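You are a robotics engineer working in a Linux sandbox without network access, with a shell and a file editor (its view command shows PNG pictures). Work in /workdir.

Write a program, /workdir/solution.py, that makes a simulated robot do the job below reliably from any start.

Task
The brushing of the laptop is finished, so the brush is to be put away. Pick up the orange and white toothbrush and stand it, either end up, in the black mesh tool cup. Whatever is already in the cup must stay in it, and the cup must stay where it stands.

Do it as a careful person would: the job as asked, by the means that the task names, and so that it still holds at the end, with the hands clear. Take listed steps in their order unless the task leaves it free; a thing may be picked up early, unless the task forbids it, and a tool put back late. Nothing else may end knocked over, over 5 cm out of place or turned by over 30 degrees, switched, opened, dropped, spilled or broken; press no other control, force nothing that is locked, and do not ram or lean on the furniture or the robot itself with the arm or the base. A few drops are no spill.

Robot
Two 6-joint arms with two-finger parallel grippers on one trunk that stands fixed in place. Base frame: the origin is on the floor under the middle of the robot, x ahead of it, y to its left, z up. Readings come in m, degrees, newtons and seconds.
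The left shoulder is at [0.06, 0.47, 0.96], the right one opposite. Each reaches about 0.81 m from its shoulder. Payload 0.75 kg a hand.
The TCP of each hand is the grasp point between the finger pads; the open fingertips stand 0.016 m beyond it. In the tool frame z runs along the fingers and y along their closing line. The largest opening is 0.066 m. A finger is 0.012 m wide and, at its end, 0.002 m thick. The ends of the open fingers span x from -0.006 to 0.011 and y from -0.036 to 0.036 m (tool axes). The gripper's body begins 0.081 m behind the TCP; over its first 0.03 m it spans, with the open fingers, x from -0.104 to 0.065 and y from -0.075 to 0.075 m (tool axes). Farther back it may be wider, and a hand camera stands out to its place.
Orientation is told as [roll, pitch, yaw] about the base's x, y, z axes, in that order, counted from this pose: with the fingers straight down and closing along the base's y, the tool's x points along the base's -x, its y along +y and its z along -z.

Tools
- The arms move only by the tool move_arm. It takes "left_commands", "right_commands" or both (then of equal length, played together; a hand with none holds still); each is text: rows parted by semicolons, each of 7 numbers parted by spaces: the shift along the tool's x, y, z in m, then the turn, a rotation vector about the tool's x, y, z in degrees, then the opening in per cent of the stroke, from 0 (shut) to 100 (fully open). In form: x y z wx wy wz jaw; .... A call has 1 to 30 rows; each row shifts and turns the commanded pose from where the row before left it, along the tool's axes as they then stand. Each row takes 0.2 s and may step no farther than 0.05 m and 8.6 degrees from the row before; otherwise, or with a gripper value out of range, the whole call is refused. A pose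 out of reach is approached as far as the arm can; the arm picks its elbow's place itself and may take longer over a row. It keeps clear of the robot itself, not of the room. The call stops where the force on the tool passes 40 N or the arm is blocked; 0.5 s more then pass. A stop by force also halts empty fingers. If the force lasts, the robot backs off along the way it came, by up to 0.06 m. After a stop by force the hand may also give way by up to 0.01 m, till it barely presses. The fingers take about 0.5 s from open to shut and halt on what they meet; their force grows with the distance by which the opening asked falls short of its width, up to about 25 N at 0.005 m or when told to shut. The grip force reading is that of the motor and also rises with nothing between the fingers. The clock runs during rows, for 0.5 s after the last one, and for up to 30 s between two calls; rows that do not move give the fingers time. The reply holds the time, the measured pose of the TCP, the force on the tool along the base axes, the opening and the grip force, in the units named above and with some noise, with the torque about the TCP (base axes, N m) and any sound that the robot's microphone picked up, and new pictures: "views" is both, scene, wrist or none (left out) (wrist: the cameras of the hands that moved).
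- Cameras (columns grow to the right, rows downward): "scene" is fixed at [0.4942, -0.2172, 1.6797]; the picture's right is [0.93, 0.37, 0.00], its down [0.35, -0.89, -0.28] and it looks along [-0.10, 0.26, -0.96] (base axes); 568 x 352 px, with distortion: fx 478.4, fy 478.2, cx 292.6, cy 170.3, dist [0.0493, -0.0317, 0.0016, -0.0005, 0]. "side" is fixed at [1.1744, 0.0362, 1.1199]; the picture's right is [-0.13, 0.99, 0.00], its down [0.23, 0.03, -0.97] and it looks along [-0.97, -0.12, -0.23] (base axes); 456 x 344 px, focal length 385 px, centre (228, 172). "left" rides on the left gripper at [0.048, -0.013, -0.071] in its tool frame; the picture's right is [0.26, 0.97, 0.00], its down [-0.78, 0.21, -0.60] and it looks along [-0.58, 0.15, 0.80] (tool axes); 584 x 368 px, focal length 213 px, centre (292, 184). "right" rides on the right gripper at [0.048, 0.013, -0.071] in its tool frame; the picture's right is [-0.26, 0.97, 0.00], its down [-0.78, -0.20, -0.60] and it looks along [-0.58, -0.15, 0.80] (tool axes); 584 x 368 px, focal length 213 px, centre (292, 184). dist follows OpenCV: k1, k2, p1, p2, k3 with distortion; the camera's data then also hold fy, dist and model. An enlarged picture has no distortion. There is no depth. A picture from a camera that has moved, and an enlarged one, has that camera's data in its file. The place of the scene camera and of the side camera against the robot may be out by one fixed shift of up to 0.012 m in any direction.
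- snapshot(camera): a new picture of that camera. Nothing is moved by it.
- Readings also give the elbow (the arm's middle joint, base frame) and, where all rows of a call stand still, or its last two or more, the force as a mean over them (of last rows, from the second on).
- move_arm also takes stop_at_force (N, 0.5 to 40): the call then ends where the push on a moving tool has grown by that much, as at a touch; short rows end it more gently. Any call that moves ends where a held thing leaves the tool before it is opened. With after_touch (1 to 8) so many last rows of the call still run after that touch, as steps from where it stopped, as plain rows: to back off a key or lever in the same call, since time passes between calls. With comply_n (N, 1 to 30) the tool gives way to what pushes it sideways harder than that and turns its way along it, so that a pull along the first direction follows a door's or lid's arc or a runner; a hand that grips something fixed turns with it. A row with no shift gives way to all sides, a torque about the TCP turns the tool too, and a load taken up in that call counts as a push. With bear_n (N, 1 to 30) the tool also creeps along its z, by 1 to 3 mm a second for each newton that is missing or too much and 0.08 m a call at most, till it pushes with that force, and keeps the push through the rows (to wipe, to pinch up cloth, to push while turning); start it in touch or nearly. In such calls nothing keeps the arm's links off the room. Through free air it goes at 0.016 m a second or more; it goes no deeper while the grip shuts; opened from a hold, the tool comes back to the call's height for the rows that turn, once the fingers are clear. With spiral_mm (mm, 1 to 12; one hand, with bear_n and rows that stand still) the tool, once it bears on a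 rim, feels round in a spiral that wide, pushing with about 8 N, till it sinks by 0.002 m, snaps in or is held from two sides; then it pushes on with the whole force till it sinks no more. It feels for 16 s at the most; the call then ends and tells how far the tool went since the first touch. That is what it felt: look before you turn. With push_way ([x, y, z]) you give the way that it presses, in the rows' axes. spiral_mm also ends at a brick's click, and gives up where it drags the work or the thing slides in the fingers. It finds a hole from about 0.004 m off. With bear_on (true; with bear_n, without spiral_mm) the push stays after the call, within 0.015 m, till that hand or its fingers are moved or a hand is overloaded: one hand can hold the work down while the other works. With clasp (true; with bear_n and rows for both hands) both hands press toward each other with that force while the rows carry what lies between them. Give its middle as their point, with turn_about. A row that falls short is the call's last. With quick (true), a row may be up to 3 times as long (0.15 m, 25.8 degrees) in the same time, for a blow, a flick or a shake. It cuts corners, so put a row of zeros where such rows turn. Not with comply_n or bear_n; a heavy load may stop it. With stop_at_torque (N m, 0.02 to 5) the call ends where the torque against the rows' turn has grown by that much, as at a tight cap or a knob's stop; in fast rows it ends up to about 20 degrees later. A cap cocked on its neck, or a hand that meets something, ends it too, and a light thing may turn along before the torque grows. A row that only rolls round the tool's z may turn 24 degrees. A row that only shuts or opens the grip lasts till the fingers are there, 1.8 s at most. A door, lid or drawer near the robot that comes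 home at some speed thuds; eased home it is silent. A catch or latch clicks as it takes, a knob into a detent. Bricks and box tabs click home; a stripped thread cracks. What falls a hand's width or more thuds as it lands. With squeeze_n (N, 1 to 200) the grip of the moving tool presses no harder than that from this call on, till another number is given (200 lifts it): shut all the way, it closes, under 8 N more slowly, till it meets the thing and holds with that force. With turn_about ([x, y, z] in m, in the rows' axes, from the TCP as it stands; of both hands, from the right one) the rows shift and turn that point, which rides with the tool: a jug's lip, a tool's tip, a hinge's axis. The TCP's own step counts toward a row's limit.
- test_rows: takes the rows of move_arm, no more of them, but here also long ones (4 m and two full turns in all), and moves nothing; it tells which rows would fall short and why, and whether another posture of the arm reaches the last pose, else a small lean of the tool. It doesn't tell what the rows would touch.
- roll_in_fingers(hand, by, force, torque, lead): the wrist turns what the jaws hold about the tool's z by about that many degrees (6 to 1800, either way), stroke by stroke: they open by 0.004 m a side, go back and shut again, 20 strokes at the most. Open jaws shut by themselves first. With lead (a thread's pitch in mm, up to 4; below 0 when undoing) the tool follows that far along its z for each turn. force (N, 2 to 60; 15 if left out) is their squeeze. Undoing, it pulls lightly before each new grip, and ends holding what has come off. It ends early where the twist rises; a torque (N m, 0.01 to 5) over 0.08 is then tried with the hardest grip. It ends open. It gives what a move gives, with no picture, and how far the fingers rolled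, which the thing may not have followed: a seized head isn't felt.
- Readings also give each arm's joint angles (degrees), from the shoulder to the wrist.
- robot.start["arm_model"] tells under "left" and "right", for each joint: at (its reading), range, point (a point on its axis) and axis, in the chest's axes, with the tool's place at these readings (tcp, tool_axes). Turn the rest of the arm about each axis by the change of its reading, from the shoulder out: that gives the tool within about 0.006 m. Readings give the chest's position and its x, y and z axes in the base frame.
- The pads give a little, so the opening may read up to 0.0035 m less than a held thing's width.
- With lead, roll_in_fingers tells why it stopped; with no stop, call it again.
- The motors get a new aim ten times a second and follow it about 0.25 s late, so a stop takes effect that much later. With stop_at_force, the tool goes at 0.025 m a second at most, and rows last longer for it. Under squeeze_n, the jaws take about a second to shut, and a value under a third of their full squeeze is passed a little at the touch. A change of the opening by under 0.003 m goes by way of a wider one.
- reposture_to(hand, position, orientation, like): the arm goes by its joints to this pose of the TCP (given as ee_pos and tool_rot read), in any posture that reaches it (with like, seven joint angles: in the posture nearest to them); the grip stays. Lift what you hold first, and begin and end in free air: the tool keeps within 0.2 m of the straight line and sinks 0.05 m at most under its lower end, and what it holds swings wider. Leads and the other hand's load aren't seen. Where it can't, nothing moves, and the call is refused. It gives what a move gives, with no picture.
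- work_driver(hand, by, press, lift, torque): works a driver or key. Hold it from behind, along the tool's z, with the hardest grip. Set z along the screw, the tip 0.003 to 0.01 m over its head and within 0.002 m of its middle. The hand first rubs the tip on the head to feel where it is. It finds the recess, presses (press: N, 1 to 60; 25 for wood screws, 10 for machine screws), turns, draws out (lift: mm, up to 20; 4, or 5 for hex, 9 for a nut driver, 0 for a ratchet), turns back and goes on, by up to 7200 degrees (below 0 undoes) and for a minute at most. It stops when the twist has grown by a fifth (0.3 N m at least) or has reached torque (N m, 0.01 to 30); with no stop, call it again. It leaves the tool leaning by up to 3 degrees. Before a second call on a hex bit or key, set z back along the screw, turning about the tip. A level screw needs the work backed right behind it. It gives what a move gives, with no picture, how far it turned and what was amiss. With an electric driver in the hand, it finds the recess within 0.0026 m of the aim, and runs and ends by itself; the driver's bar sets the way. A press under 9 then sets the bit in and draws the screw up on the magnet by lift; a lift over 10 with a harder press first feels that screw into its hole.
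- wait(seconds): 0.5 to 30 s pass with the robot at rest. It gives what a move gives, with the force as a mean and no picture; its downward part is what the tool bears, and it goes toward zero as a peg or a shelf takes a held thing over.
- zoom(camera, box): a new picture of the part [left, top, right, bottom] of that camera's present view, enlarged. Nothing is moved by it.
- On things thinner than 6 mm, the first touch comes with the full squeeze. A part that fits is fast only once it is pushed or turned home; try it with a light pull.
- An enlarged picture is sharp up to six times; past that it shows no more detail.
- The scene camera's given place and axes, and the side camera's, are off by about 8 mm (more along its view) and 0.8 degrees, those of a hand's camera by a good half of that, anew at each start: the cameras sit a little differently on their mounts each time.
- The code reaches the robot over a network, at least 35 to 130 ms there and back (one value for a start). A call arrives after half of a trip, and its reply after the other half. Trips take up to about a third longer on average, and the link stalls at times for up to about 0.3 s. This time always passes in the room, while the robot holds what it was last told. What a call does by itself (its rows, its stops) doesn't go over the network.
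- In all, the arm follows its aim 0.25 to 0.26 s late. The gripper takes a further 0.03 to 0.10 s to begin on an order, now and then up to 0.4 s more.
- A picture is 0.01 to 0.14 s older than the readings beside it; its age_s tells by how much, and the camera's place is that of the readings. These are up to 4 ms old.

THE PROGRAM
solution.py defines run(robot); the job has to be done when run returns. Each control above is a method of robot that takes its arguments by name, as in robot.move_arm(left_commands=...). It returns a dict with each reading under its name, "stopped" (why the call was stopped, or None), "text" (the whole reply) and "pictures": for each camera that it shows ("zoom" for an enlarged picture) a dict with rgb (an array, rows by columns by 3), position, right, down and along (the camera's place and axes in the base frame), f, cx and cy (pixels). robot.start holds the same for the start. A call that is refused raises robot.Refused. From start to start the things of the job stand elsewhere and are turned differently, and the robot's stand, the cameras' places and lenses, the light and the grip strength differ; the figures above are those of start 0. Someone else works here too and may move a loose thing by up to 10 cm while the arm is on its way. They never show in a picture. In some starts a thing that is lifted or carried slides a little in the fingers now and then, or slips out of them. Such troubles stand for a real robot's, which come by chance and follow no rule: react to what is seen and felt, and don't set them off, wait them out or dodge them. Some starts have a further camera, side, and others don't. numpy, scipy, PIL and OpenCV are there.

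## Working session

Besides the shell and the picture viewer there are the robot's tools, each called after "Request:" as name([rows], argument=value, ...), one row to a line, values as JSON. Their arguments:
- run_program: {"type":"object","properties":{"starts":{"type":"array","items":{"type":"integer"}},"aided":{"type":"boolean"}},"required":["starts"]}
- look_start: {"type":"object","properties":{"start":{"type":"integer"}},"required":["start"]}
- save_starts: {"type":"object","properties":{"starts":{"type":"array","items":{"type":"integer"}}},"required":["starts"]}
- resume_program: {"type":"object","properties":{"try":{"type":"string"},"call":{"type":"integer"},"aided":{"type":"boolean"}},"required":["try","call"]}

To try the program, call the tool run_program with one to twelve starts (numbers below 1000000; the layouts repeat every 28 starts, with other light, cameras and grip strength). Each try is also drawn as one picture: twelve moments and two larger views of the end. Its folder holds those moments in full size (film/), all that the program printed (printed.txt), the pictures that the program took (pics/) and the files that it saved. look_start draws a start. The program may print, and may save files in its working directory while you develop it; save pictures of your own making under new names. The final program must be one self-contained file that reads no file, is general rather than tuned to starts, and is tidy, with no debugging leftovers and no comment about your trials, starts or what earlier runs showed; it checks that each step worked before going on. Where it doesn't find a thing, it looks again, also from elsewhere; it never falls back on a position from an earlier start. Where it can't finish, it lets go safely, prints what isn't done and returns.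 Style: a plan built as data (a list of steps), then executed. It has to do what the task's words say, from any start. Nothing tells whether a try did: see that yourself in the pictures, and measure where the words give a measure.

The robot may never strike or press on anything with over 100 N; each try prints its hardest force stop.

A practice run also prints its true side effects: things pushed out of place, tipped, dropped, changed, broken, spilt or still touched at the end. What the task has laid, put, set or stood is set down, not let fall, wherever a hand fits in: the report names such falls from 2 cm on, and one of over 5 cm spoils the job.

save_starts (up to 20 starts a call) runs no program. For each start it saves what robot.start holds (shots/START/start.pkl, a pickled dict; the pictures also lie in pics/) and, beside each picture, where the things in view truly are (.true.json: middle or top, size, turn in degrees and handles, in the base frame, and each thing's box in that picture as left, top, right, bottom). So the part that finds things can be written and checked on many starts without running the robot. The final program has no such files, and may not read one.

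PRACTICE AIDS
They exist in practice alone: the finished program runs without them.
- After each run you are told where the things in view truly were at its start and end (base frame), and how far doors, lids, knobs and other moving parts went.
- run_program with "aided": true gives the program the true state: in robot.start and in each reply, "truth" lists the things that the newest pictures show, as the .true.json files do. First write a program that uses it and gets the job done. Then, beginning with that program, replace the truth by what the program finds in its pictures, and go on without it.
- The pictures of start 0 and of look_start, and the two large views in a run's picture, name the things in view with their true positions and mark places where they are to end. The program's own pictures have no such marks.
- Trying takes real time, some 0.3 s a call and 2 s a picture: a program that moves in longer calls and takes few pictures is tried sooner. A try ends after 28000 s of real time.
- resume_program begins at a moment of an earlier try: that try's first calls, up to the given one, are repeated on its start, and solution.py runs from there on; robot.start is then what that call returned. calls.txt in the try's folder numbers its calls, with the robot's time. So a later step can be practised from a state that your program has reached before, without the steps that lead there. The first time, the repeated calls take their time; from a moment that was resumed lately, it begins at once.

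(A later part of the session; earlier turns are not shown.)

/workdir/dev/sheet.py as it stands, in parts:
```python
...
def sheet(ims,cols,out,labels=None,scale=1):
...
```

```bash
cd /workdir; ls; ls runs; cat solution.py
```

```text
dev
pics
runs
shots
solution.py
start0
003_start0
004_start0
005_start0
005_start1
006_start10
006_start11
006_start12
006_start13
006_start2
006_start3
006_start4
006_start5
006_start6
006_start7
006_start8
006_start9
import itertools, pickle
import numpy as np
from scipy.spatial.transform import Rotation
np.set_printoptions(precision=3,suppress=True,linewidth=200)
UP=np.array([0,0,1.]); DOWN_POSE=np.diag([-1.,1,-1]); TABLE=0.77
PINCH=np.array([0.004,0,0.009])
def unit(v): return v/np.linalg.norm(v,axis=-1,keepdims=True)
def dot(a,b): return (a*b).sum(-1)
def heading(deg): a=np.radians(deg); return np.stack([np.cos(a),np.sin(a),0*a],-1)
def turn(axis,deg): return Rotation.from_rotvec(unit(np.asarray(axis,float))*np.radians(deg)).as_matrix()
def hand_points(gap,side):
    pts=[]
    for z,x0,x1,t in ((0.016,-0.006,0.011,0.003),(0.0,-0.011,0.016,0.011),(-0.015,-0.016,0.021,0.019),(-0.03,-0.022,0.026,0.026),(-0.05,-0.031,0.033,0.031)):
        for sg in(-1,1):
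            for x in(x0,x1): pts.append((x,sg*(gap/2+t),z))
    for y in np.linspace(-0.077,0.077,9):
        w=0.032-0.012*abs(y)/0.077
        for x in(-w,w):
            for z in(-0.07,-0.097): pts.append((x,y,z))
    for x,z in((0.06,-0.075),(0.047,-0.063)):
        for y in(0.003,0.023): pts.append((x,side*y,z))
    for x,z in((-0.1,-0.079),(-0.118,-0.1),(-0.075,-0.128),(-0.06,-0.105)):
        for y in(-0.028,0.028): pts.append((x,y,z))
    for z in(-0.13,-0.17,-0.21):
        for x in(-0.03,0.03):
            for y in(-0.03,0.03): pts.append((x,y,z))
    return np.array(pts)
def segd(P,a,b):
    t=np.clip((P-a)@(b-a)/((b-a)@(b-a)),0,1); return np.linalg.norm(P-a-t[...,None]*(b-a),axis=-1)
def boxd(P,lo,hi): 
    q=np.maximum(np.array(lo)-P,P-np.array(hi)); return np.linalg.norm(np.maximum(q,0),axis=-1)+np.minimum(q.max(-1),0)
def clear(P,cup):
    Q=P-np.array([cup[0],cup[1],0.77])
    q=np.stack([np.hypot(Q[...,0],Q[...,1])-0.044,Q[...,2]-0.101],-1)
    dc=np.linalg.norm(np.maximum(q,0),axis=-1)+np.minimum(q.max(-1),0)
    dc=np.minimum(dc,segd(Q,np.array([0.032,0,0]),np.array([-0.044,-0.029,0.135]))-0.008)
    dc=np.minimum(dc,segd(Q,np.array([0.025,-0.028,0]),np.array([-0.002,0.046,0.115]))-0.006)
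    dl=boxd(Q,[-0.055,0.21,0],[0.17,0.52,0.02])
    return dc.min(-1),dl.min(-1),Q[...,20:,2].min(-1)
def frames(b,th,ph):
    y=np.cross(UP,b); th,ph=np.radians(th)[:,None],np.radians(ph)[:,None]
    dn=-UP*np.cos(ph)-y*np.sin(ph); yy=y*np.cos(ph)-UP*np.sin(ph)
    z=b*np.sin(th)+dn*np.cos(th)
    return np.stack([np.cross(yy,z),yy,z],-1)
class Arm:
    def __init__(s,rig,hand):
        start=rig.robot.start; s.rig=rig; s.name=hand; s.jaw=100
        m=start['arm_model'][hand]; c=np.array(start['chest position'])
        s.P=np.array(m['point'])+c; s.A=np.array(m['axis']); s.at=np.array(m['at']); s.range=np.array(m['range'])
        s.tcp=np.array(m['tcp'])+c; s.R=np.array(m['tool_axes']).T
        s.S=s.P[1]; s.l1=np.linalg.norm(s.P[3]-s.S); s.l2=np.linalg.norm(s.P[5]-s.P[3]); s.l3=np.linalg.norm(s.tcp-s.P[5])
        s.side=np.sign(s.A[0][2])
        s.off=np.degrees(np.arccos((s.P[3]-s.S)[2]/s.l1))-s.at[1]
    def fk(s,q):
        p,R=s.tcp,s.R
        for i in (6,5,4,3,1,0):
            T=turn(s.A[i],q[i]-s.at[i]); p=s.P[i]+T@(p-s.P[i]);R=T@R
        return p,R
    def ik(s,p,R):
        z=R[...,2]; w=p-s.l3*z-s.S
        d=np.linalg.norm(w,axis=-1); az=np.arctan2(w[...,1],w[...,0]); pol=np.arccos(w[...,2]/d)
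        a1=pol-np.arccos(np.clip((s.l1**2+d*d-s.l2**2)/(2*s.l1*d),-1,1))
        a2=pol+np.arccos(np.clip((s.l2**2+d*d-s.l1**2)/(2*s.l2*d),-1,1))
        f=np.stack([np.sin(a2)*np.cos(az),np.sin(a2)*np.sin(az),np.cos(a2)],-1)
        a=np.stack([-np.sin(az),np.cos(az),0*az],-1); n=np.cross(a,f)
        q6=np.arccos(np.clip(dot(f,z),-1,1)); q5=np.arctan2(dot(z,a),dot(z,n))
        b=unit(np.cross(f,z))
        q7=np.arctan2(dot(np.cross(b,R[...,1]),z),dot(b,R[...,1]))
        q2=np.degrees(a1)-s.off
        return np.stack([s.side*np.degrees(az),q2,0*az,np.degrees(a2)-q2,s.side*np.degrees(q5),np.degrees(q6),s.side*np.degrees(q7)],-1),d
    def read(s,k): return s.rig.last[s.name+'_'+k]
    def pose(s): return np.array(s.read('ee_pos')),Rotation.from_euler('xyz',s.read('tool_rot'),degrees=True).as_matrix()@DOWN_POSE
    def follow(s,path,**kw):
        rows=[[*(Ra.T@(pb-pa)),*Rotation.from_matrix(Ra.T@Rb).as_rotvec(degrees=True),s.jaw] for (pa,Ra),(pb,Rb) in zip(path,path[1:])]
        for i in range(0,len(rows),30):
            r=s.rig.call('move_arm',**{s.name+'_commands':'; '.join(' '.join('%.5f'%v for v in r) for r in rows[i:i+30])},**kw)
            if r['stopped']: print('STOP',r['stopped']); break
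        return r
    def line(s,p,R,step=0.02,**kw):
        p0,Ra=s.pose(); rv=Rotation.from_matrix(Ra.T@R).as_rotvec()
        n=max(1,int(np.ceil(max(np.linalg.norm(p-p0)/step,np.degrees(np.linalg.norm(rv))/6))))
        return s.follow([(p0+(p-p0)*t,Ra@Rotation.from_rotvec(rv*t).as_matrix()) for t in np.linspace(0,1,n+1)],**kw)
    def swing(s,p,R):
        q0=s.ik(*s.pose())[0]; q1=s.ik(p,R)[0]; dq=np.abs(q1-q0)
        n=int(np.ceil(max(dq.max()/4,dq.sum()/8,dq[:4].max()/2.5)))
        return s.follow([s.fk(q0+(q1-q0)*t) for t in np.linspace(0,1,n+1)])
    def settle(s,p,R,tol=0.003):
        for _ in range(4):
            if np.linalg.norm(s.pose()[0]-p)<tol: break
            s.line(p,R)
    def hold(s,n,**kw): return s.follow([s.pose()]*(n+1),**kw)
class Rig:
    def __init__(s,robot): s.robot=robot; s.last=robot.start; s.log=[]; s.truth={}
    def call(s,name,**kw):
        r=getattr(s.robot,name)(**kw); s.log.append((name,kw,r))
        if 'right_ee_pos' in r: s.last=r
        if r.get('pictures'): s.truth.update({t['name']:t for t in r.get('truth',[])})
        if 'sound' in r['text'] or 'heard' in r['text']: print([l for l in r['text'].split('\n') if 'sound' in l or 'heard' in l])
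        return r
def project(c,P):
    d=np.asarray(P,float)-c['position']; z=d@c['along']
    return np.stack([c['cx']+c['f']*(d@c['right'])/z,c['cy']+c['f']*(d@c['down'])/z],-1)
def run(robot):
    rig=Rig(robot)
    try: job(rig)
    finally: pickle.dump(rig.log,open('log.pkl','wb'))
def job(rig):
    robot=rig.robot
    arms=[Arm(rig,h) for h in('right','left')]
    def zoom(cam,P,half):
        c=robot.start['pictures'][cam]; u=project(c,P); h=half*c['f']/np.linalg.norm(P-c['position']); H,W=c['rgb'].shape[:2]
        try: return rig.call('zoom',camera=cam,box=[max(0,int(u[0]-h*1.3)),max(0,int(u[1]-h)),min(W,int(u[0]+h*1.3)),min(H,int(u[1]+h))])
        except robot.Refused as e: print(e)
    def tell(tag,arm=None):
        B=rig.truth['orange toothbrush']; print(tag,rig.last['clock'],'brush',B['centre'],B['yaw'],B['tilt'],B['foot_top_z'],'cup',rig.truth['mesh tool cup']['centre'],end=' ')
        if arm:
            p,R=arm.pose(); print('tcp',p,'centre in hand',R.T@(B['centre']-p),arm.read('grip_width'),arm.read('finger_force'),arm.read('ft_force'),end='')
        print()
    for a in arms: a.line(np.array([0.28,-a.side*0.33,1.08]),DOWN_POSE,0.03)
    rig.call('snapshot',camera='scene'); tell('start')
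    zoom('scene',(np.array(rig.truth['orange toothbrush']['centre'])*2+rig.truth['mesh tool cup']['centre'])/3,0.17)
    def plan():
        B=rig.truth['orange toothbrush'];cup=rig.truth['mesh tool cup']['centre']
        b=heading(B['yaw']);head_near=b[0]<0
        if head_near:b=-b
        best=None
        for k in arms:
            G=np.array(list(itertools.product(np.arange(0.045 if head_near else 0.03,0.0601,0.005),np.arange(30,51,5),np.arange(-15,21,5))))
            R=frames(b,G[:,1],G[:,2]); pts=hand_points(0.036,k.side)
            g=np.array(B['centre'])+b*(G[:,:1]-0.095)
            p=g-R@PINCH; W=p[:,None]+pts@R.transpose(0,2,1); p[:,2]+=0.77-W[:,:4,2].min(1); W=p[:,None]+pts@R.transpose(0,2,1)
            q,d=k.ik(p,R); dc,dl,dt=clear(W,cup)
            sc=np.minimum.reduce([dc-0.005,dl+0.01,dt-0.002,(0.603-d),(70-q[:,1])*0.004]); sc=np.minimum(sc,0.02)-abs(G[:,2])*0.0003-abs(G[:,1]-45)*0.0001-abs(G[:,0]-0.045)*0.05
            j=sc.argmax()
            if best is None or sc[j]>best[0]: best=(sc[j],k,p[j],R[j],G[j],b)
        print('plan',best[0],best[1].name,best[4],'head near' if head_near else 'handle near')
        return best[1:]
    arm,p,R,G,b=plan(); other=arms[1-arms.index(arm)]
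    arm.jaw=55
    arm.swing(p+0.16*UP-0.04*b,R); arm.line(p+0.10*UP-0.02*b,R,views='both'); tell('hover')
    a2,p2,R2,G2,b2=plan()
    if np.linalg.norm(p2-p)>0.005:
        print('MOVED'); arm.line(p+0.16*UP-0.04*b,R); arm.swing(np.array([0.28,-arm.side*0.33,1.08]),DOWN_POSE)
        arm,p,R,G,b=a2,p2,R2,G2,b2; other=arms[1-arms.index(arm)]; arm.jaw=55
        arm.swing(p+0.16*UP-0.04*b,R); arm.line(p+0.10*UP-0.02*b,R,views='both'); tell('hover')
    arm.settle(p+0.04*UP,R); rig.call('snapshot',camera=arm.name); tell('low',arm)
    arm.line(p+0.02*UP,R)
    arm.hold(12,bear_n=2,push_way=list(R.T@-UP),views='wrist'); tell('touch',arm); print('touch err',arm.pose()[0]-p)
    arm.jaw=0; arm.hold(5,views='wrist'); tell('shut',arm)
    p,R=arm.pose(); u=R.T@b; L=0.19-G[0]
    arm.line(p+0.06*UP,R,views='wrist'); tell('lift',arm)
    arm.line(p+0.2*UP-0.04*b,R,views='both'); tell('lift',arm)
    cup=np.array(rig.truth['mesh tool cup']['centre']); cup[2]=TABLE+0.003
    e=heading(154); ax=unit(UP+np.tan(np.radians(15))*e); foot=cup+0.003*e
    R1=Rotation.align_vectors([-ax],[u])[0].as_matrix()
    Rs=np.array([turn(ax,a)@R1 for a in range(0,360,5)]); ps=foot+L*ax-Rs@PINCH
    q,d=arm.ik(ps,Rs); qh,dh=arm.ik(ps+0.14*ax,Rs)
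    dc=clear(ps[:,None]+hand_points(0.03,arm.side)@Rs.transpose(0,2,1),cup)[0]
    sc=np.minimum.reduce([dc,0.603-d,0.603-dh,(q[:,5]-15)*0.002,(qh[:,5]-15)*0.002,(170-abs(q[:,[4,6]]).max(1))*0.002,(170-abs(qh[:,[4,6]]).max(1))*0.002])
    j=sc.argmax(); print('insert',sc[j],dc[j],q[j],qh[j],Rs[j][:,2]); p,R=ps[j],Rs[j]
    zoom('scene',cup+0.1*UP,0.1)
    arm.swing(p+0.15*ax,R); arm.settle(p+0.125*ax,R)
    rig.call('snapshot',camera=arm.name); zoom('scene',cup+0.1*UP,0.1); tell('above',arm)
    arm.line(p+0.07*ax,R,0.01); zoom('scene',cup+0.1*UP,0.1); tell('in',arm)
    arm.line(p+0.03*ax,R,0.01)
    def creep(d,n):
        stall=0
        for i in range(n):
            p0,R0=arm.pose(); arm.line(p0+0.003*d,R0); p1=arm.pose()[0]
            print('   step %.1f'%((p1-p0)@d*1000),(p1-p)*1000,arm.read('ft_force'))
            stall=stall+1 if (p1-p0)@d<0.0012 else 0
            if stall==2: break
    creep(-ax,20)
    zoom('scene',cup+0.1*UP,0.1); tell('down',arm)
    arm.jaw=45; arm.hold(5)
    p,R=arm.pose(); arm.line(p-0.08*R[:,2]+0.02*UP,R,0.01,views='wrist')
    zoom('scene',cup+0.1*UP,0.1); tell('end',arm)
```

```bash
cd /workdir; cat dev/top.py; cat dev/pics.py; cat dev/sheet.py; ls runs/006_start2 runs/006_start2/pics; cat runs/006_start2/calls.txt | cut -c1-160 | head -80; nproc
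```

```text
import sys,pickle,json,numpy as np,cv2
sys.path.insert(0,'/workdir/dev')
from sheet import sheet
def project(c,P):
    d=np.asarray(P,float)-c['position']; z=d@c['along']
    x,y=(d@c['right'])/z,(d@c['down'])/z
    if 'dist' in c:
        k1,k2,p1,p2,k3=c['dist']; r2=x*x+y*y; g=1+r2*(k1+r2*(k2+r2*k3))
        x,y=x*g+2*p1*x*y+p2*(r2+2*x*x),y*g+p1*(r2+2*y*y)+2*p2*x*y
    return np.stack([c['cx']+c['f']*x,c['cy']+c.get('fy',c['f'])*y],-1)
def top(c,z=0.77,x=(0.35,0.85),y=(-0.4,0.4),res=0.0015):
    X,Y=np.meshgrid(np.arange(x[1],x[0],-res),np.arange(y[1],y[0],-res),indexing='ij')
    uv=project(c,np.stack([X,Y,X*0+z],-1)).astype(np.float32)
    return cv2.remap(c['rgb'],uv[...,0],uv[...,1],cv2.INTER_LINEAR)
if __name__=='__main__':
    ims=[];ids=[int(a) for a in sys.argv[1:]]
    for i in ids:
        s=pickle.load(open(f'shots/{i}/start.pkl','rb'))
        im=top(s['pictures']['scene']).copy()
        px=lambda x,y:(int((0.4-y)/0.0015),int((0.85-x)/0.0015))
        for x in np.arange(0.4,0.85,0.1):
            for y in np.arange(-0.3,0.4,0.1): cv2.drawMarker(im,px(x,y),(255,0,255),cv2.MARKER_CROSS,5)
        for t in json.load(open(f'shots/{i}/pics/000_scene.true.json'))['things']:
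            if 'brush' in t['name']:
                a=np.radians(t['yaw']);c=np.array(t['centre'][:2]);d=np.array([np.cos(a),np.sin(a)])*0.095
                cv2.line(im,px(*(c-d)),px(*(c+d)),(0,160,0),1); cv2.circle(im,px(*(c+d)),3,(0,160,0))
            if 'cup' in t['name']: cv2.circle(im,px(*t['centre'][:2]),int(0.044/0.0015),(0,255,0))
        ims.append(im)
    sheet(ims,3,'/tmp/a.png',ids)
import sys,numpy as np
sys.path.insert(0,'/workdir/dev')
from sheet import sheet
from PIL import Image
import glob,os
d=sys.argv[1]; names=sys.argv[3:]
fs=[]
for n in names: fs+=sorted(glob.glob(f'{d}/{n}*.png'))
sheet([np.array(Image.open(f).convert('RGB')) for f in fs],3 if len(fs)!=4 else 2,sys.argv[2],[os.path.basename(f) for f in fs])
import sys,pickle,numpy as np
from PIL import Image, ImageDraw
def sheet(ims,cols,out,labels=None,scale=1):
    w=max(i.shape[1] for i in ims);h=max(i.shape[0] for i in ims)
    rows=(len(ims)+cols-1)//cols
    S=Image.new('RGB',(w*cols,h*rows))
    for k,i in enumerate(ims):
        im=Image.fromarray(i)
        if labels: ImageDraw.Draw(im).text((3,3),str(labels[k]),fill=(255,0,255))
        S.paste(im,((k%cols)*w,(k//cols)*h))
    if scale!=1: S=S.resize((int(S.width*scale),int(S.height*scale)),Image.LANCZOS)
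    S.save(out)
if __name__=='__main__':
    cam=sys.argv[1]; ids=[int(a) for a in sys.argv[3:]]
    sheet([pickle.load(open(f'shots/{i}/start.pkl','rb'))['pictures'][cam]['rgb'] for i in ids],3,sys.argv[2],ids)
runs/006_start2:
calls.txt
film
film.png
log.pkl
pics
printed.txt
solution.py

runs/006_start2/pics:
000_left.json
000_left.png
000_right.json
000_right.png
000_scene.json
000_scene.png
000_side.json
000_side.png
003_scene.json
003_scene.png
004_zoom.json
004_zoom.png
007_left.json
007_left.png
007_scene.json
007_scene.png
009_left.json
009_left.png
011_left.json
011_left.png
013_left.json
013_left.png
014_left.json
014_left.png
015_left.json
015_left.png
015_scene.json
015_scene.png
016_zoom.json
016_zoom.png
021_left.json
021_left.png
022_zoom.json
022_zoom.png
024_zoom.json
024_zoom.png
050_zoom.json
050_zoom.png
052_left.json
052_left.png
054_zoom.json
054_zoom.png
1 1.6 s move_arm
2 4.0 s move_arm
3 4.1 s snapshot
4 4.3 s zoom
5 10.9 s move_arm
6 12.4 s move_arm
7 13.8 s move_arm
8 14.0 s snapshot
9 14.8 s move_arm
10 17.8 s move_arm
11 19.6 s move_arm
12 21.1 s move_arm
13 23.5 s move_arm
14 23.6 s zoom
15 29.3 s move_arm
16 30.5 s move_arm
17 31.3 s move_arm
18 31.4 s snapshot
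19 31.6 s zoom
20 33.5 s move_arm
21 33.7 s zoom
22 35.3 s move_arm
23 36.1 s move_arm
24 36.9 s move_arm
25 37.7 s move_arm
26 38.5 s move_arm
27 39.4 s move_arm
28 40.3 s move_arm
29 41.1 s move_arm
30 41.9 s move_arm
31 42.7 s move_arm
32 43.5 s move_arm
33 44.3 s move_arm
34 45.1 s move_arm
35 46.0 s move_arm
36 46.8 s move_arm
37 47.6 s move_arm
38 48.5 s move_arm
39 49.3 s move_arm
40 50.2 s move_arm
41 51.0 s move_arm
42 51.8 s move_arm
43 51.9 s zoom
44 54.6 s move_arm
45 57.2 s move_arm
46 57.4 s zoom
2
```

```bash
cd /workdir; python3 dev/pics.py runs/006_start2/pics /tmp/a.png 004 007_left 009 011 013 014; python3 dev/pics.py runs/006_start8/pics /tmp/b.png 004 007_left 009 011 013 014; ls runs/006_start8/pics runs/006_start12/pics | grep png | tr '\n' ' '; head -12 runs/006_start2/printed.txt;  head -12 runs/006_start8/printed.txt; head -12 runs/006_start12/printed.txt
```

```text
000_left.png 000_right.png 000_scene.png 000_side.png 003_scene.png 004_zoom.png 007_right.png 007_scene.png 009_right.png 011_right.png 013_right.png 014_right.png 015_right.png 015_scene.png 016_zoom.png 022_right.png 023_zoom.png 025_zoom.png 050_zoom.png 053_right.png 054_zoom.png 000_left.png 000_right.png 000_scene.png 000_side.png 003_scene.png 004_zoom.png 008_left.png 008_scene.png 010_left.png 012_left.png 014_left.png 015_left.png 016_left.png 016_scene.png 017_zoom.png 024_left.png 025_zoom.png 028_zoom.png 052_zoom.png 054_left.png 055_zoom.png start 4.0 brush [0.513, -0.031, 0.777] -22.0 83 [0.767, 0.787] cup [0.53, -0.13, 0.82] 
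plan 0.02 left [ 0.045 45.     0.   ] handle near
hover 12.4 brush [0.513, -0.031, 0.777] -22.0 83 [0.767, 0.787] cup [0.53, -0.13, 0.82] 
plan 0.02 left [ 0.045 45.     0.   ] handle near
low 13.8 brush [0.513, -0.031, 0.777] -22.0 83 [0.767, 0.787] cup [0.53, -0.13, 0.82] tcp [ 0.464 -0.013  0.829] centre in hand [-0.     0.002  0.074] 0.0359 0.0 [-8.8, 12.8, 4.1]
touch 17.8 brush [0.515, -0.025, 0.778] -22.0 53 [0.766, 0.79] cup [0.53, -0.13, 0.82] tcp [ 0.465 -0.015  0.789] centre in hand [-0.027  0.01   0.044] 0.0359 0.1 [-7.4, 9.7, 8.3]
touch err [ 0.002 -0.004  0.   ]
shut 19.6 brush [0.515, -0.025, 0.778] -22.0 53 [0.766, 0.79] cup [0.53, -0.13, 0.82] tcp [ 0.465 -0.014  0.787] centre in hand [-0.029  0.009  0.042] 0.0001 23.1 [-4.3, 6.5, 5.2]
lift 21.1 brush [0.515, -0.025, 0.778] -22.0 53 [0.766, 0.79] cup [0.53, -0.13, 0.82] tcp [ 0.463 -0.011  0.822] centre in hand [-0.008  0.006  0.069] 0.0001 23.5 [3.7, -6.4, -7.9]
lift 23.5 brush [0.515, -0.025, 0.778] -22.0 53 [0.766, 0.79] cup [0.53, -0.13, 0.82] tcp [0.43  0.004 0.987] centre in hand [0.086 0.007 0.21 ] 0.0001 24.0 [0.1, 0.9, -8.1]
insert 0.024515939944580713 0.024515939944580713 [ 47.501  52.657  -0.     49.048  38.542  33.465 114.871] [ 48.924  39.017  -0.     48.423  27.541  44.723 129.095] [ 0.239 -0.77  -0.592]
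above 31.3 brush [0.515, -0.025, 0.778] -22.0 53 [0.766, 0.79] cup [0.53, -0.13, 0.82] tcp [ 0.464 -0.089  1.036] centre in hand [-0.245 -0.001  0.114] 0.0001 24.3 [-1.6, 2.1, 3.0]
start 4.1 brush [0.582, 0.047, 0.777] 8.0 83 [0.767, 0.787] cup [0.58, -0.08, 0.82] 
plan 0.02 left [ 0.045 45.     0.   ] handle near
hover 13.2 brush [0.582, 0.047, 0.777] 8.0 83 [0.767, 0.787] cup [0.58, -0.08, 0.82] 
plan 0.02 left [ 0.045 45.     0.   ] handle near
low 14.6 brush [0.582, 0.047, 0.777] 8.0 83 [0.767, 0.787] cup [0.58, -0.08, 0.82] tcp [0.531 0.04  0.83 ] centre in hand [0.001 0.    0.074] 0.0363 0.1 [-15.5, 20.4, 4.5]
touch 18.6 brush [0.581, 0.054, 0.778] 6.0 53 [0.766, 0.79] cup [0.58, -0.08, 0.82] tcp [0.531 0.039 0.785] centre in hand [-0.032  0.008  0.041] 0.0359 0.0 [-14.1, 17.4, 8.3]
touch err [ 0.002 -0.001 -0.004]
shut 20.4 brush [0.581, 0.055, 0.778] 6.0 53 [0.766, 0.79] cup [0.58, -0.08, 0.82] tcp [0.531 0.038 0.782] centre in hand [-0.034  0.009  0.04 ] 0.0001 17.6 [-14.3, 20.2, 6.1]
lift 21.8 brush [0.581, 0.055, 0.778] 6.0 53 [0.766, 0.79] cup [0.58, -0.08, 0.82] tcp [0.529 0.041 0.82 ] centre in hand [-0.008  0.006  0.067] 0.0001 17.0 [16.4, -21.1, -8.7]
lift 24.2 brush [0.581, 0.055, 0.778] 6.0 53 [0.766, 0.79] cup [0.58, -0.08, 0.82] tcp [0.491 0.036 0.978] centre in hand [0.076 0.004 0.206] 0.0001 17.1 [-1.3, 4.3, -8.6]
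insert 0.023975244349333562 0.023975244349333562 [ 40.48   52.452  -0.     49.914  45.357  36.714 106.488] [ 41.456  38.182  -0.     50.371  34.594  46.742 120.945] [ 0.251 -0.773 -0.582]
above 32.7 brush [0.581, 0.055, 0.778] 6.0 53 [0.766, 0.79] cup [0.58, -0.08, 0.82] tcp [ 0.515 -0.038  1.031] centre in hand [-0.26  -0.027  0.095] 0.0001 17.5 [2.4, -1.3, 0.7]
start 4.2 brush [0.541, -0.005, 0.777] -160.0 83 [0.767, 0.787] cup [0.53, -0.13, 0.82] 
plan 0.015180804445412532 right [ 0.045 45.    15.   ] head near
hover 11.8 brush [0.541, -0.005, 0.777] -160.0 83 [0.767, 0.787] cup [0.53, -0.13, 0.82] 
plan 0.015180804445412532 right [ 0.045 45.    15.   ] head near
low 13.2 brush [0.541, -0.005, 0.777] -160.0 83 [0.767, 0.787] cup [0.53, -0.13, 0.82] tcp [ 0.491 -0.021  0.836] centre in hand [0.004 0.013 0.078] 0.036 0.1 [-10.4, -13.8, 5.1]
touch 17.2 brush [0.54, 0.004, 0.777] -161.0 150 [0.76, 0.793] cup [0.53, -0.13, 0.82] tcp [ 0.493 -0.02   0.798] centre in hand [-0.024  0.012  0.05 ] 0.036 0.2 [-9.5, -16.0, 6.3]
touch err [0.003 0.001 0.004]
shut 18.9 brush [0.541, 0.003, 0.777] -160.0 139 [0.761, 0.793] cup [0.53, -0.13, 0.82] tcp [ 0.493 -0.019  0.798] centre in hand [-0.024  0.01   0.051] 0.0001 25.5 [-8.1, -12.2, 5.3]
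lift 20.3 brush [0.541, 0.003, 0.777] -160.0 139 [0.761, 0.793] cup [0.53, -0.13, 0.82] tcp [ 0.491 -0.022  0.836] centre in hand [-0.002  0.023  0.078] 0.0001 25.7 [6.6, 10.5, -7.9]
lift 22.7 brush [0.541, 0.003, 0.777] -160.0 139 [0.761, 0.793] cup [0.53, -0.13, 0.82] tcp [ 0.454 -0.035  0.995] centre in hand [0.081 0.064 0.214] 0.0001 26.0 [0.4, -1.1, -8.0]
insert 0.02814128611268497 0.02814128611268497 [31.151 23.848  0.    95.146 45.263 32.28  91.965] [ 35.311  12.345   0.     85.359  27.337  47.383 116.673] [ 0.281  0.613 -0.739]
above 30.7 brush [0.541, 0.003, 0.777] -160.0 139 [0.761, 0.793] cup [0.53, -0.13, 0.82] tcp [ 0.462 -0.107  1.036] centre in hand [-0.081 -0.004  0.28 ] 0.0001 26.3 [-4.9, -4.2, 0.8]
```

View /tmp/a.png

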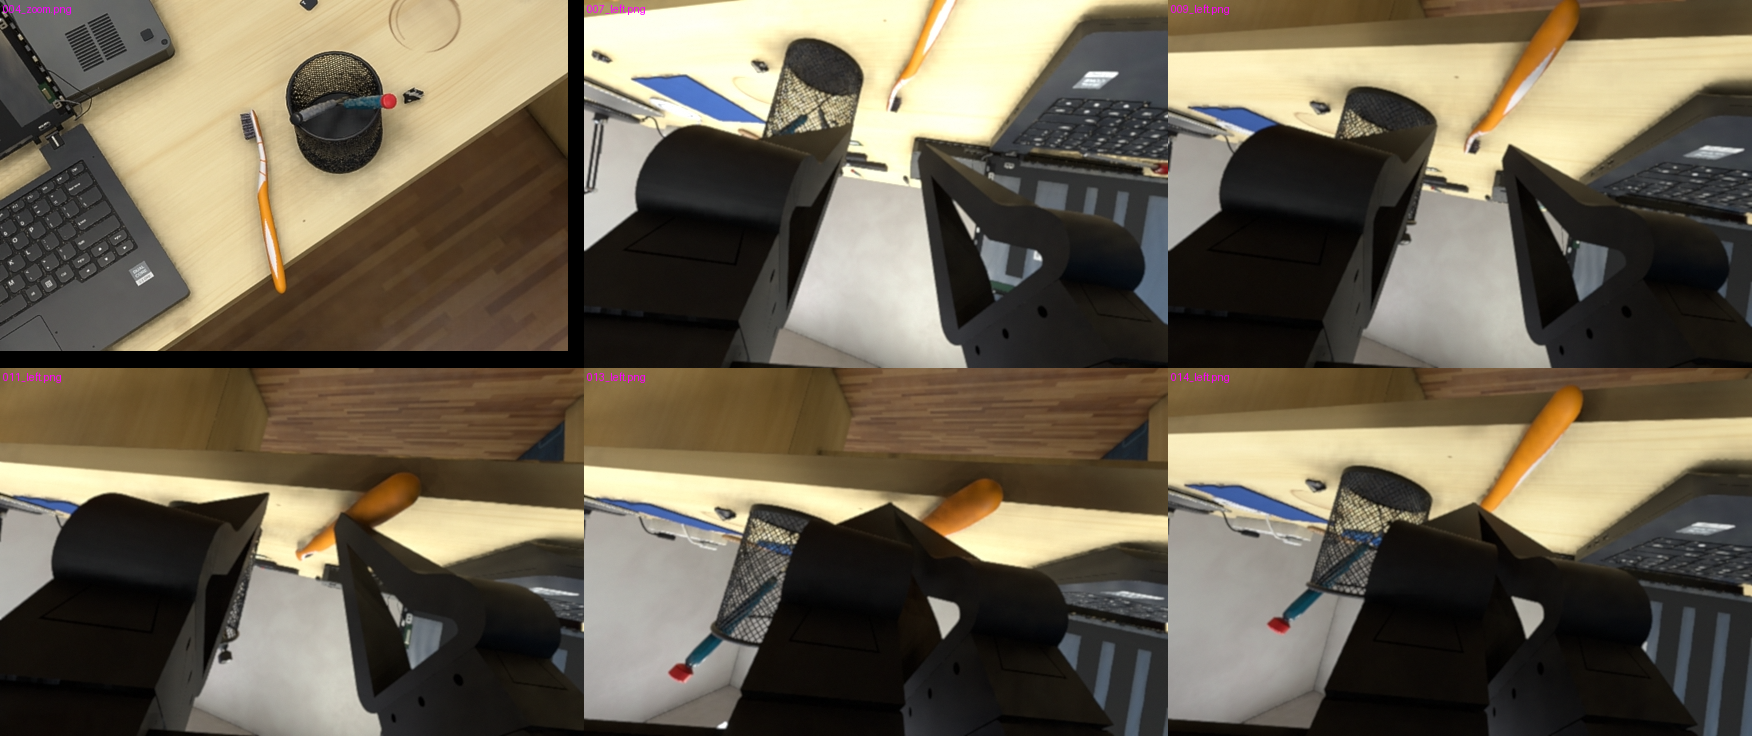

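```bash
cd /workdir; cat > dev/logs.py <<'E'
import pickle,numpy as np,re
def load(d):
    L=pickle.load(open(d+'/log.pkl','rb')); out=[]
    for i,(n,kw,r) in enumerate(L):
        for cam,c in (r.get('pictures') or {}).items(): out.append((i+1,cam,c,r))
    return L,out
E
python3 - <<'E'
import sys; sys.path.insert(0,'dev')
from logs import *; from sheet import sheet
ims=[];lab=[];z=[]
for s in range(2,14):
    L,P=load(f'runs/006_start{s}')
    w=[p for p in P if p[1] in('left','right')]
    for p in w[1:3]: ims.append(p[2]['rgb'][:220,100:500]); lab.append(f'{s} {p[0]}')
    z.append([p for p in P if p[1]=='zoom'][0][2]['rgb'])
sheet(ims,4,'/tmp/a.png',lab); sheet(z,3,'/tmp/b.png',list(range(2,14)))
print(w[0][2].keys(), L[3][2].keys(), L[4][2].keys())
E
```

```text
dict_keys(['position', 'right', 'down', 'along', 'f', 'cx', 'cy', 'age_s', 'rgb']) dict_keys(['stopped', 'text', '1.92 times; it has an f, cx and cy of its own', 'truth', 'pictures']) dict_keys(['stopped', 'text', 'clock', 'left_ee_pos', 'left_tool_rot', 'left_ft_force', 'left_torque', 'left_grip_width', 'left_finger_force', 'left_joint angles', 'left_elbow', 'right_ee_pos', 'right_tool_rot', 'right_ft_force', 'right_torque', 'right_grip_width', 'right_finger_force', 'right_joint angles', 'right_elbow', "right joints allow a turn about the tool's z of", 'chest position', 'chest axes', 'truth', 'pictures'])
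```

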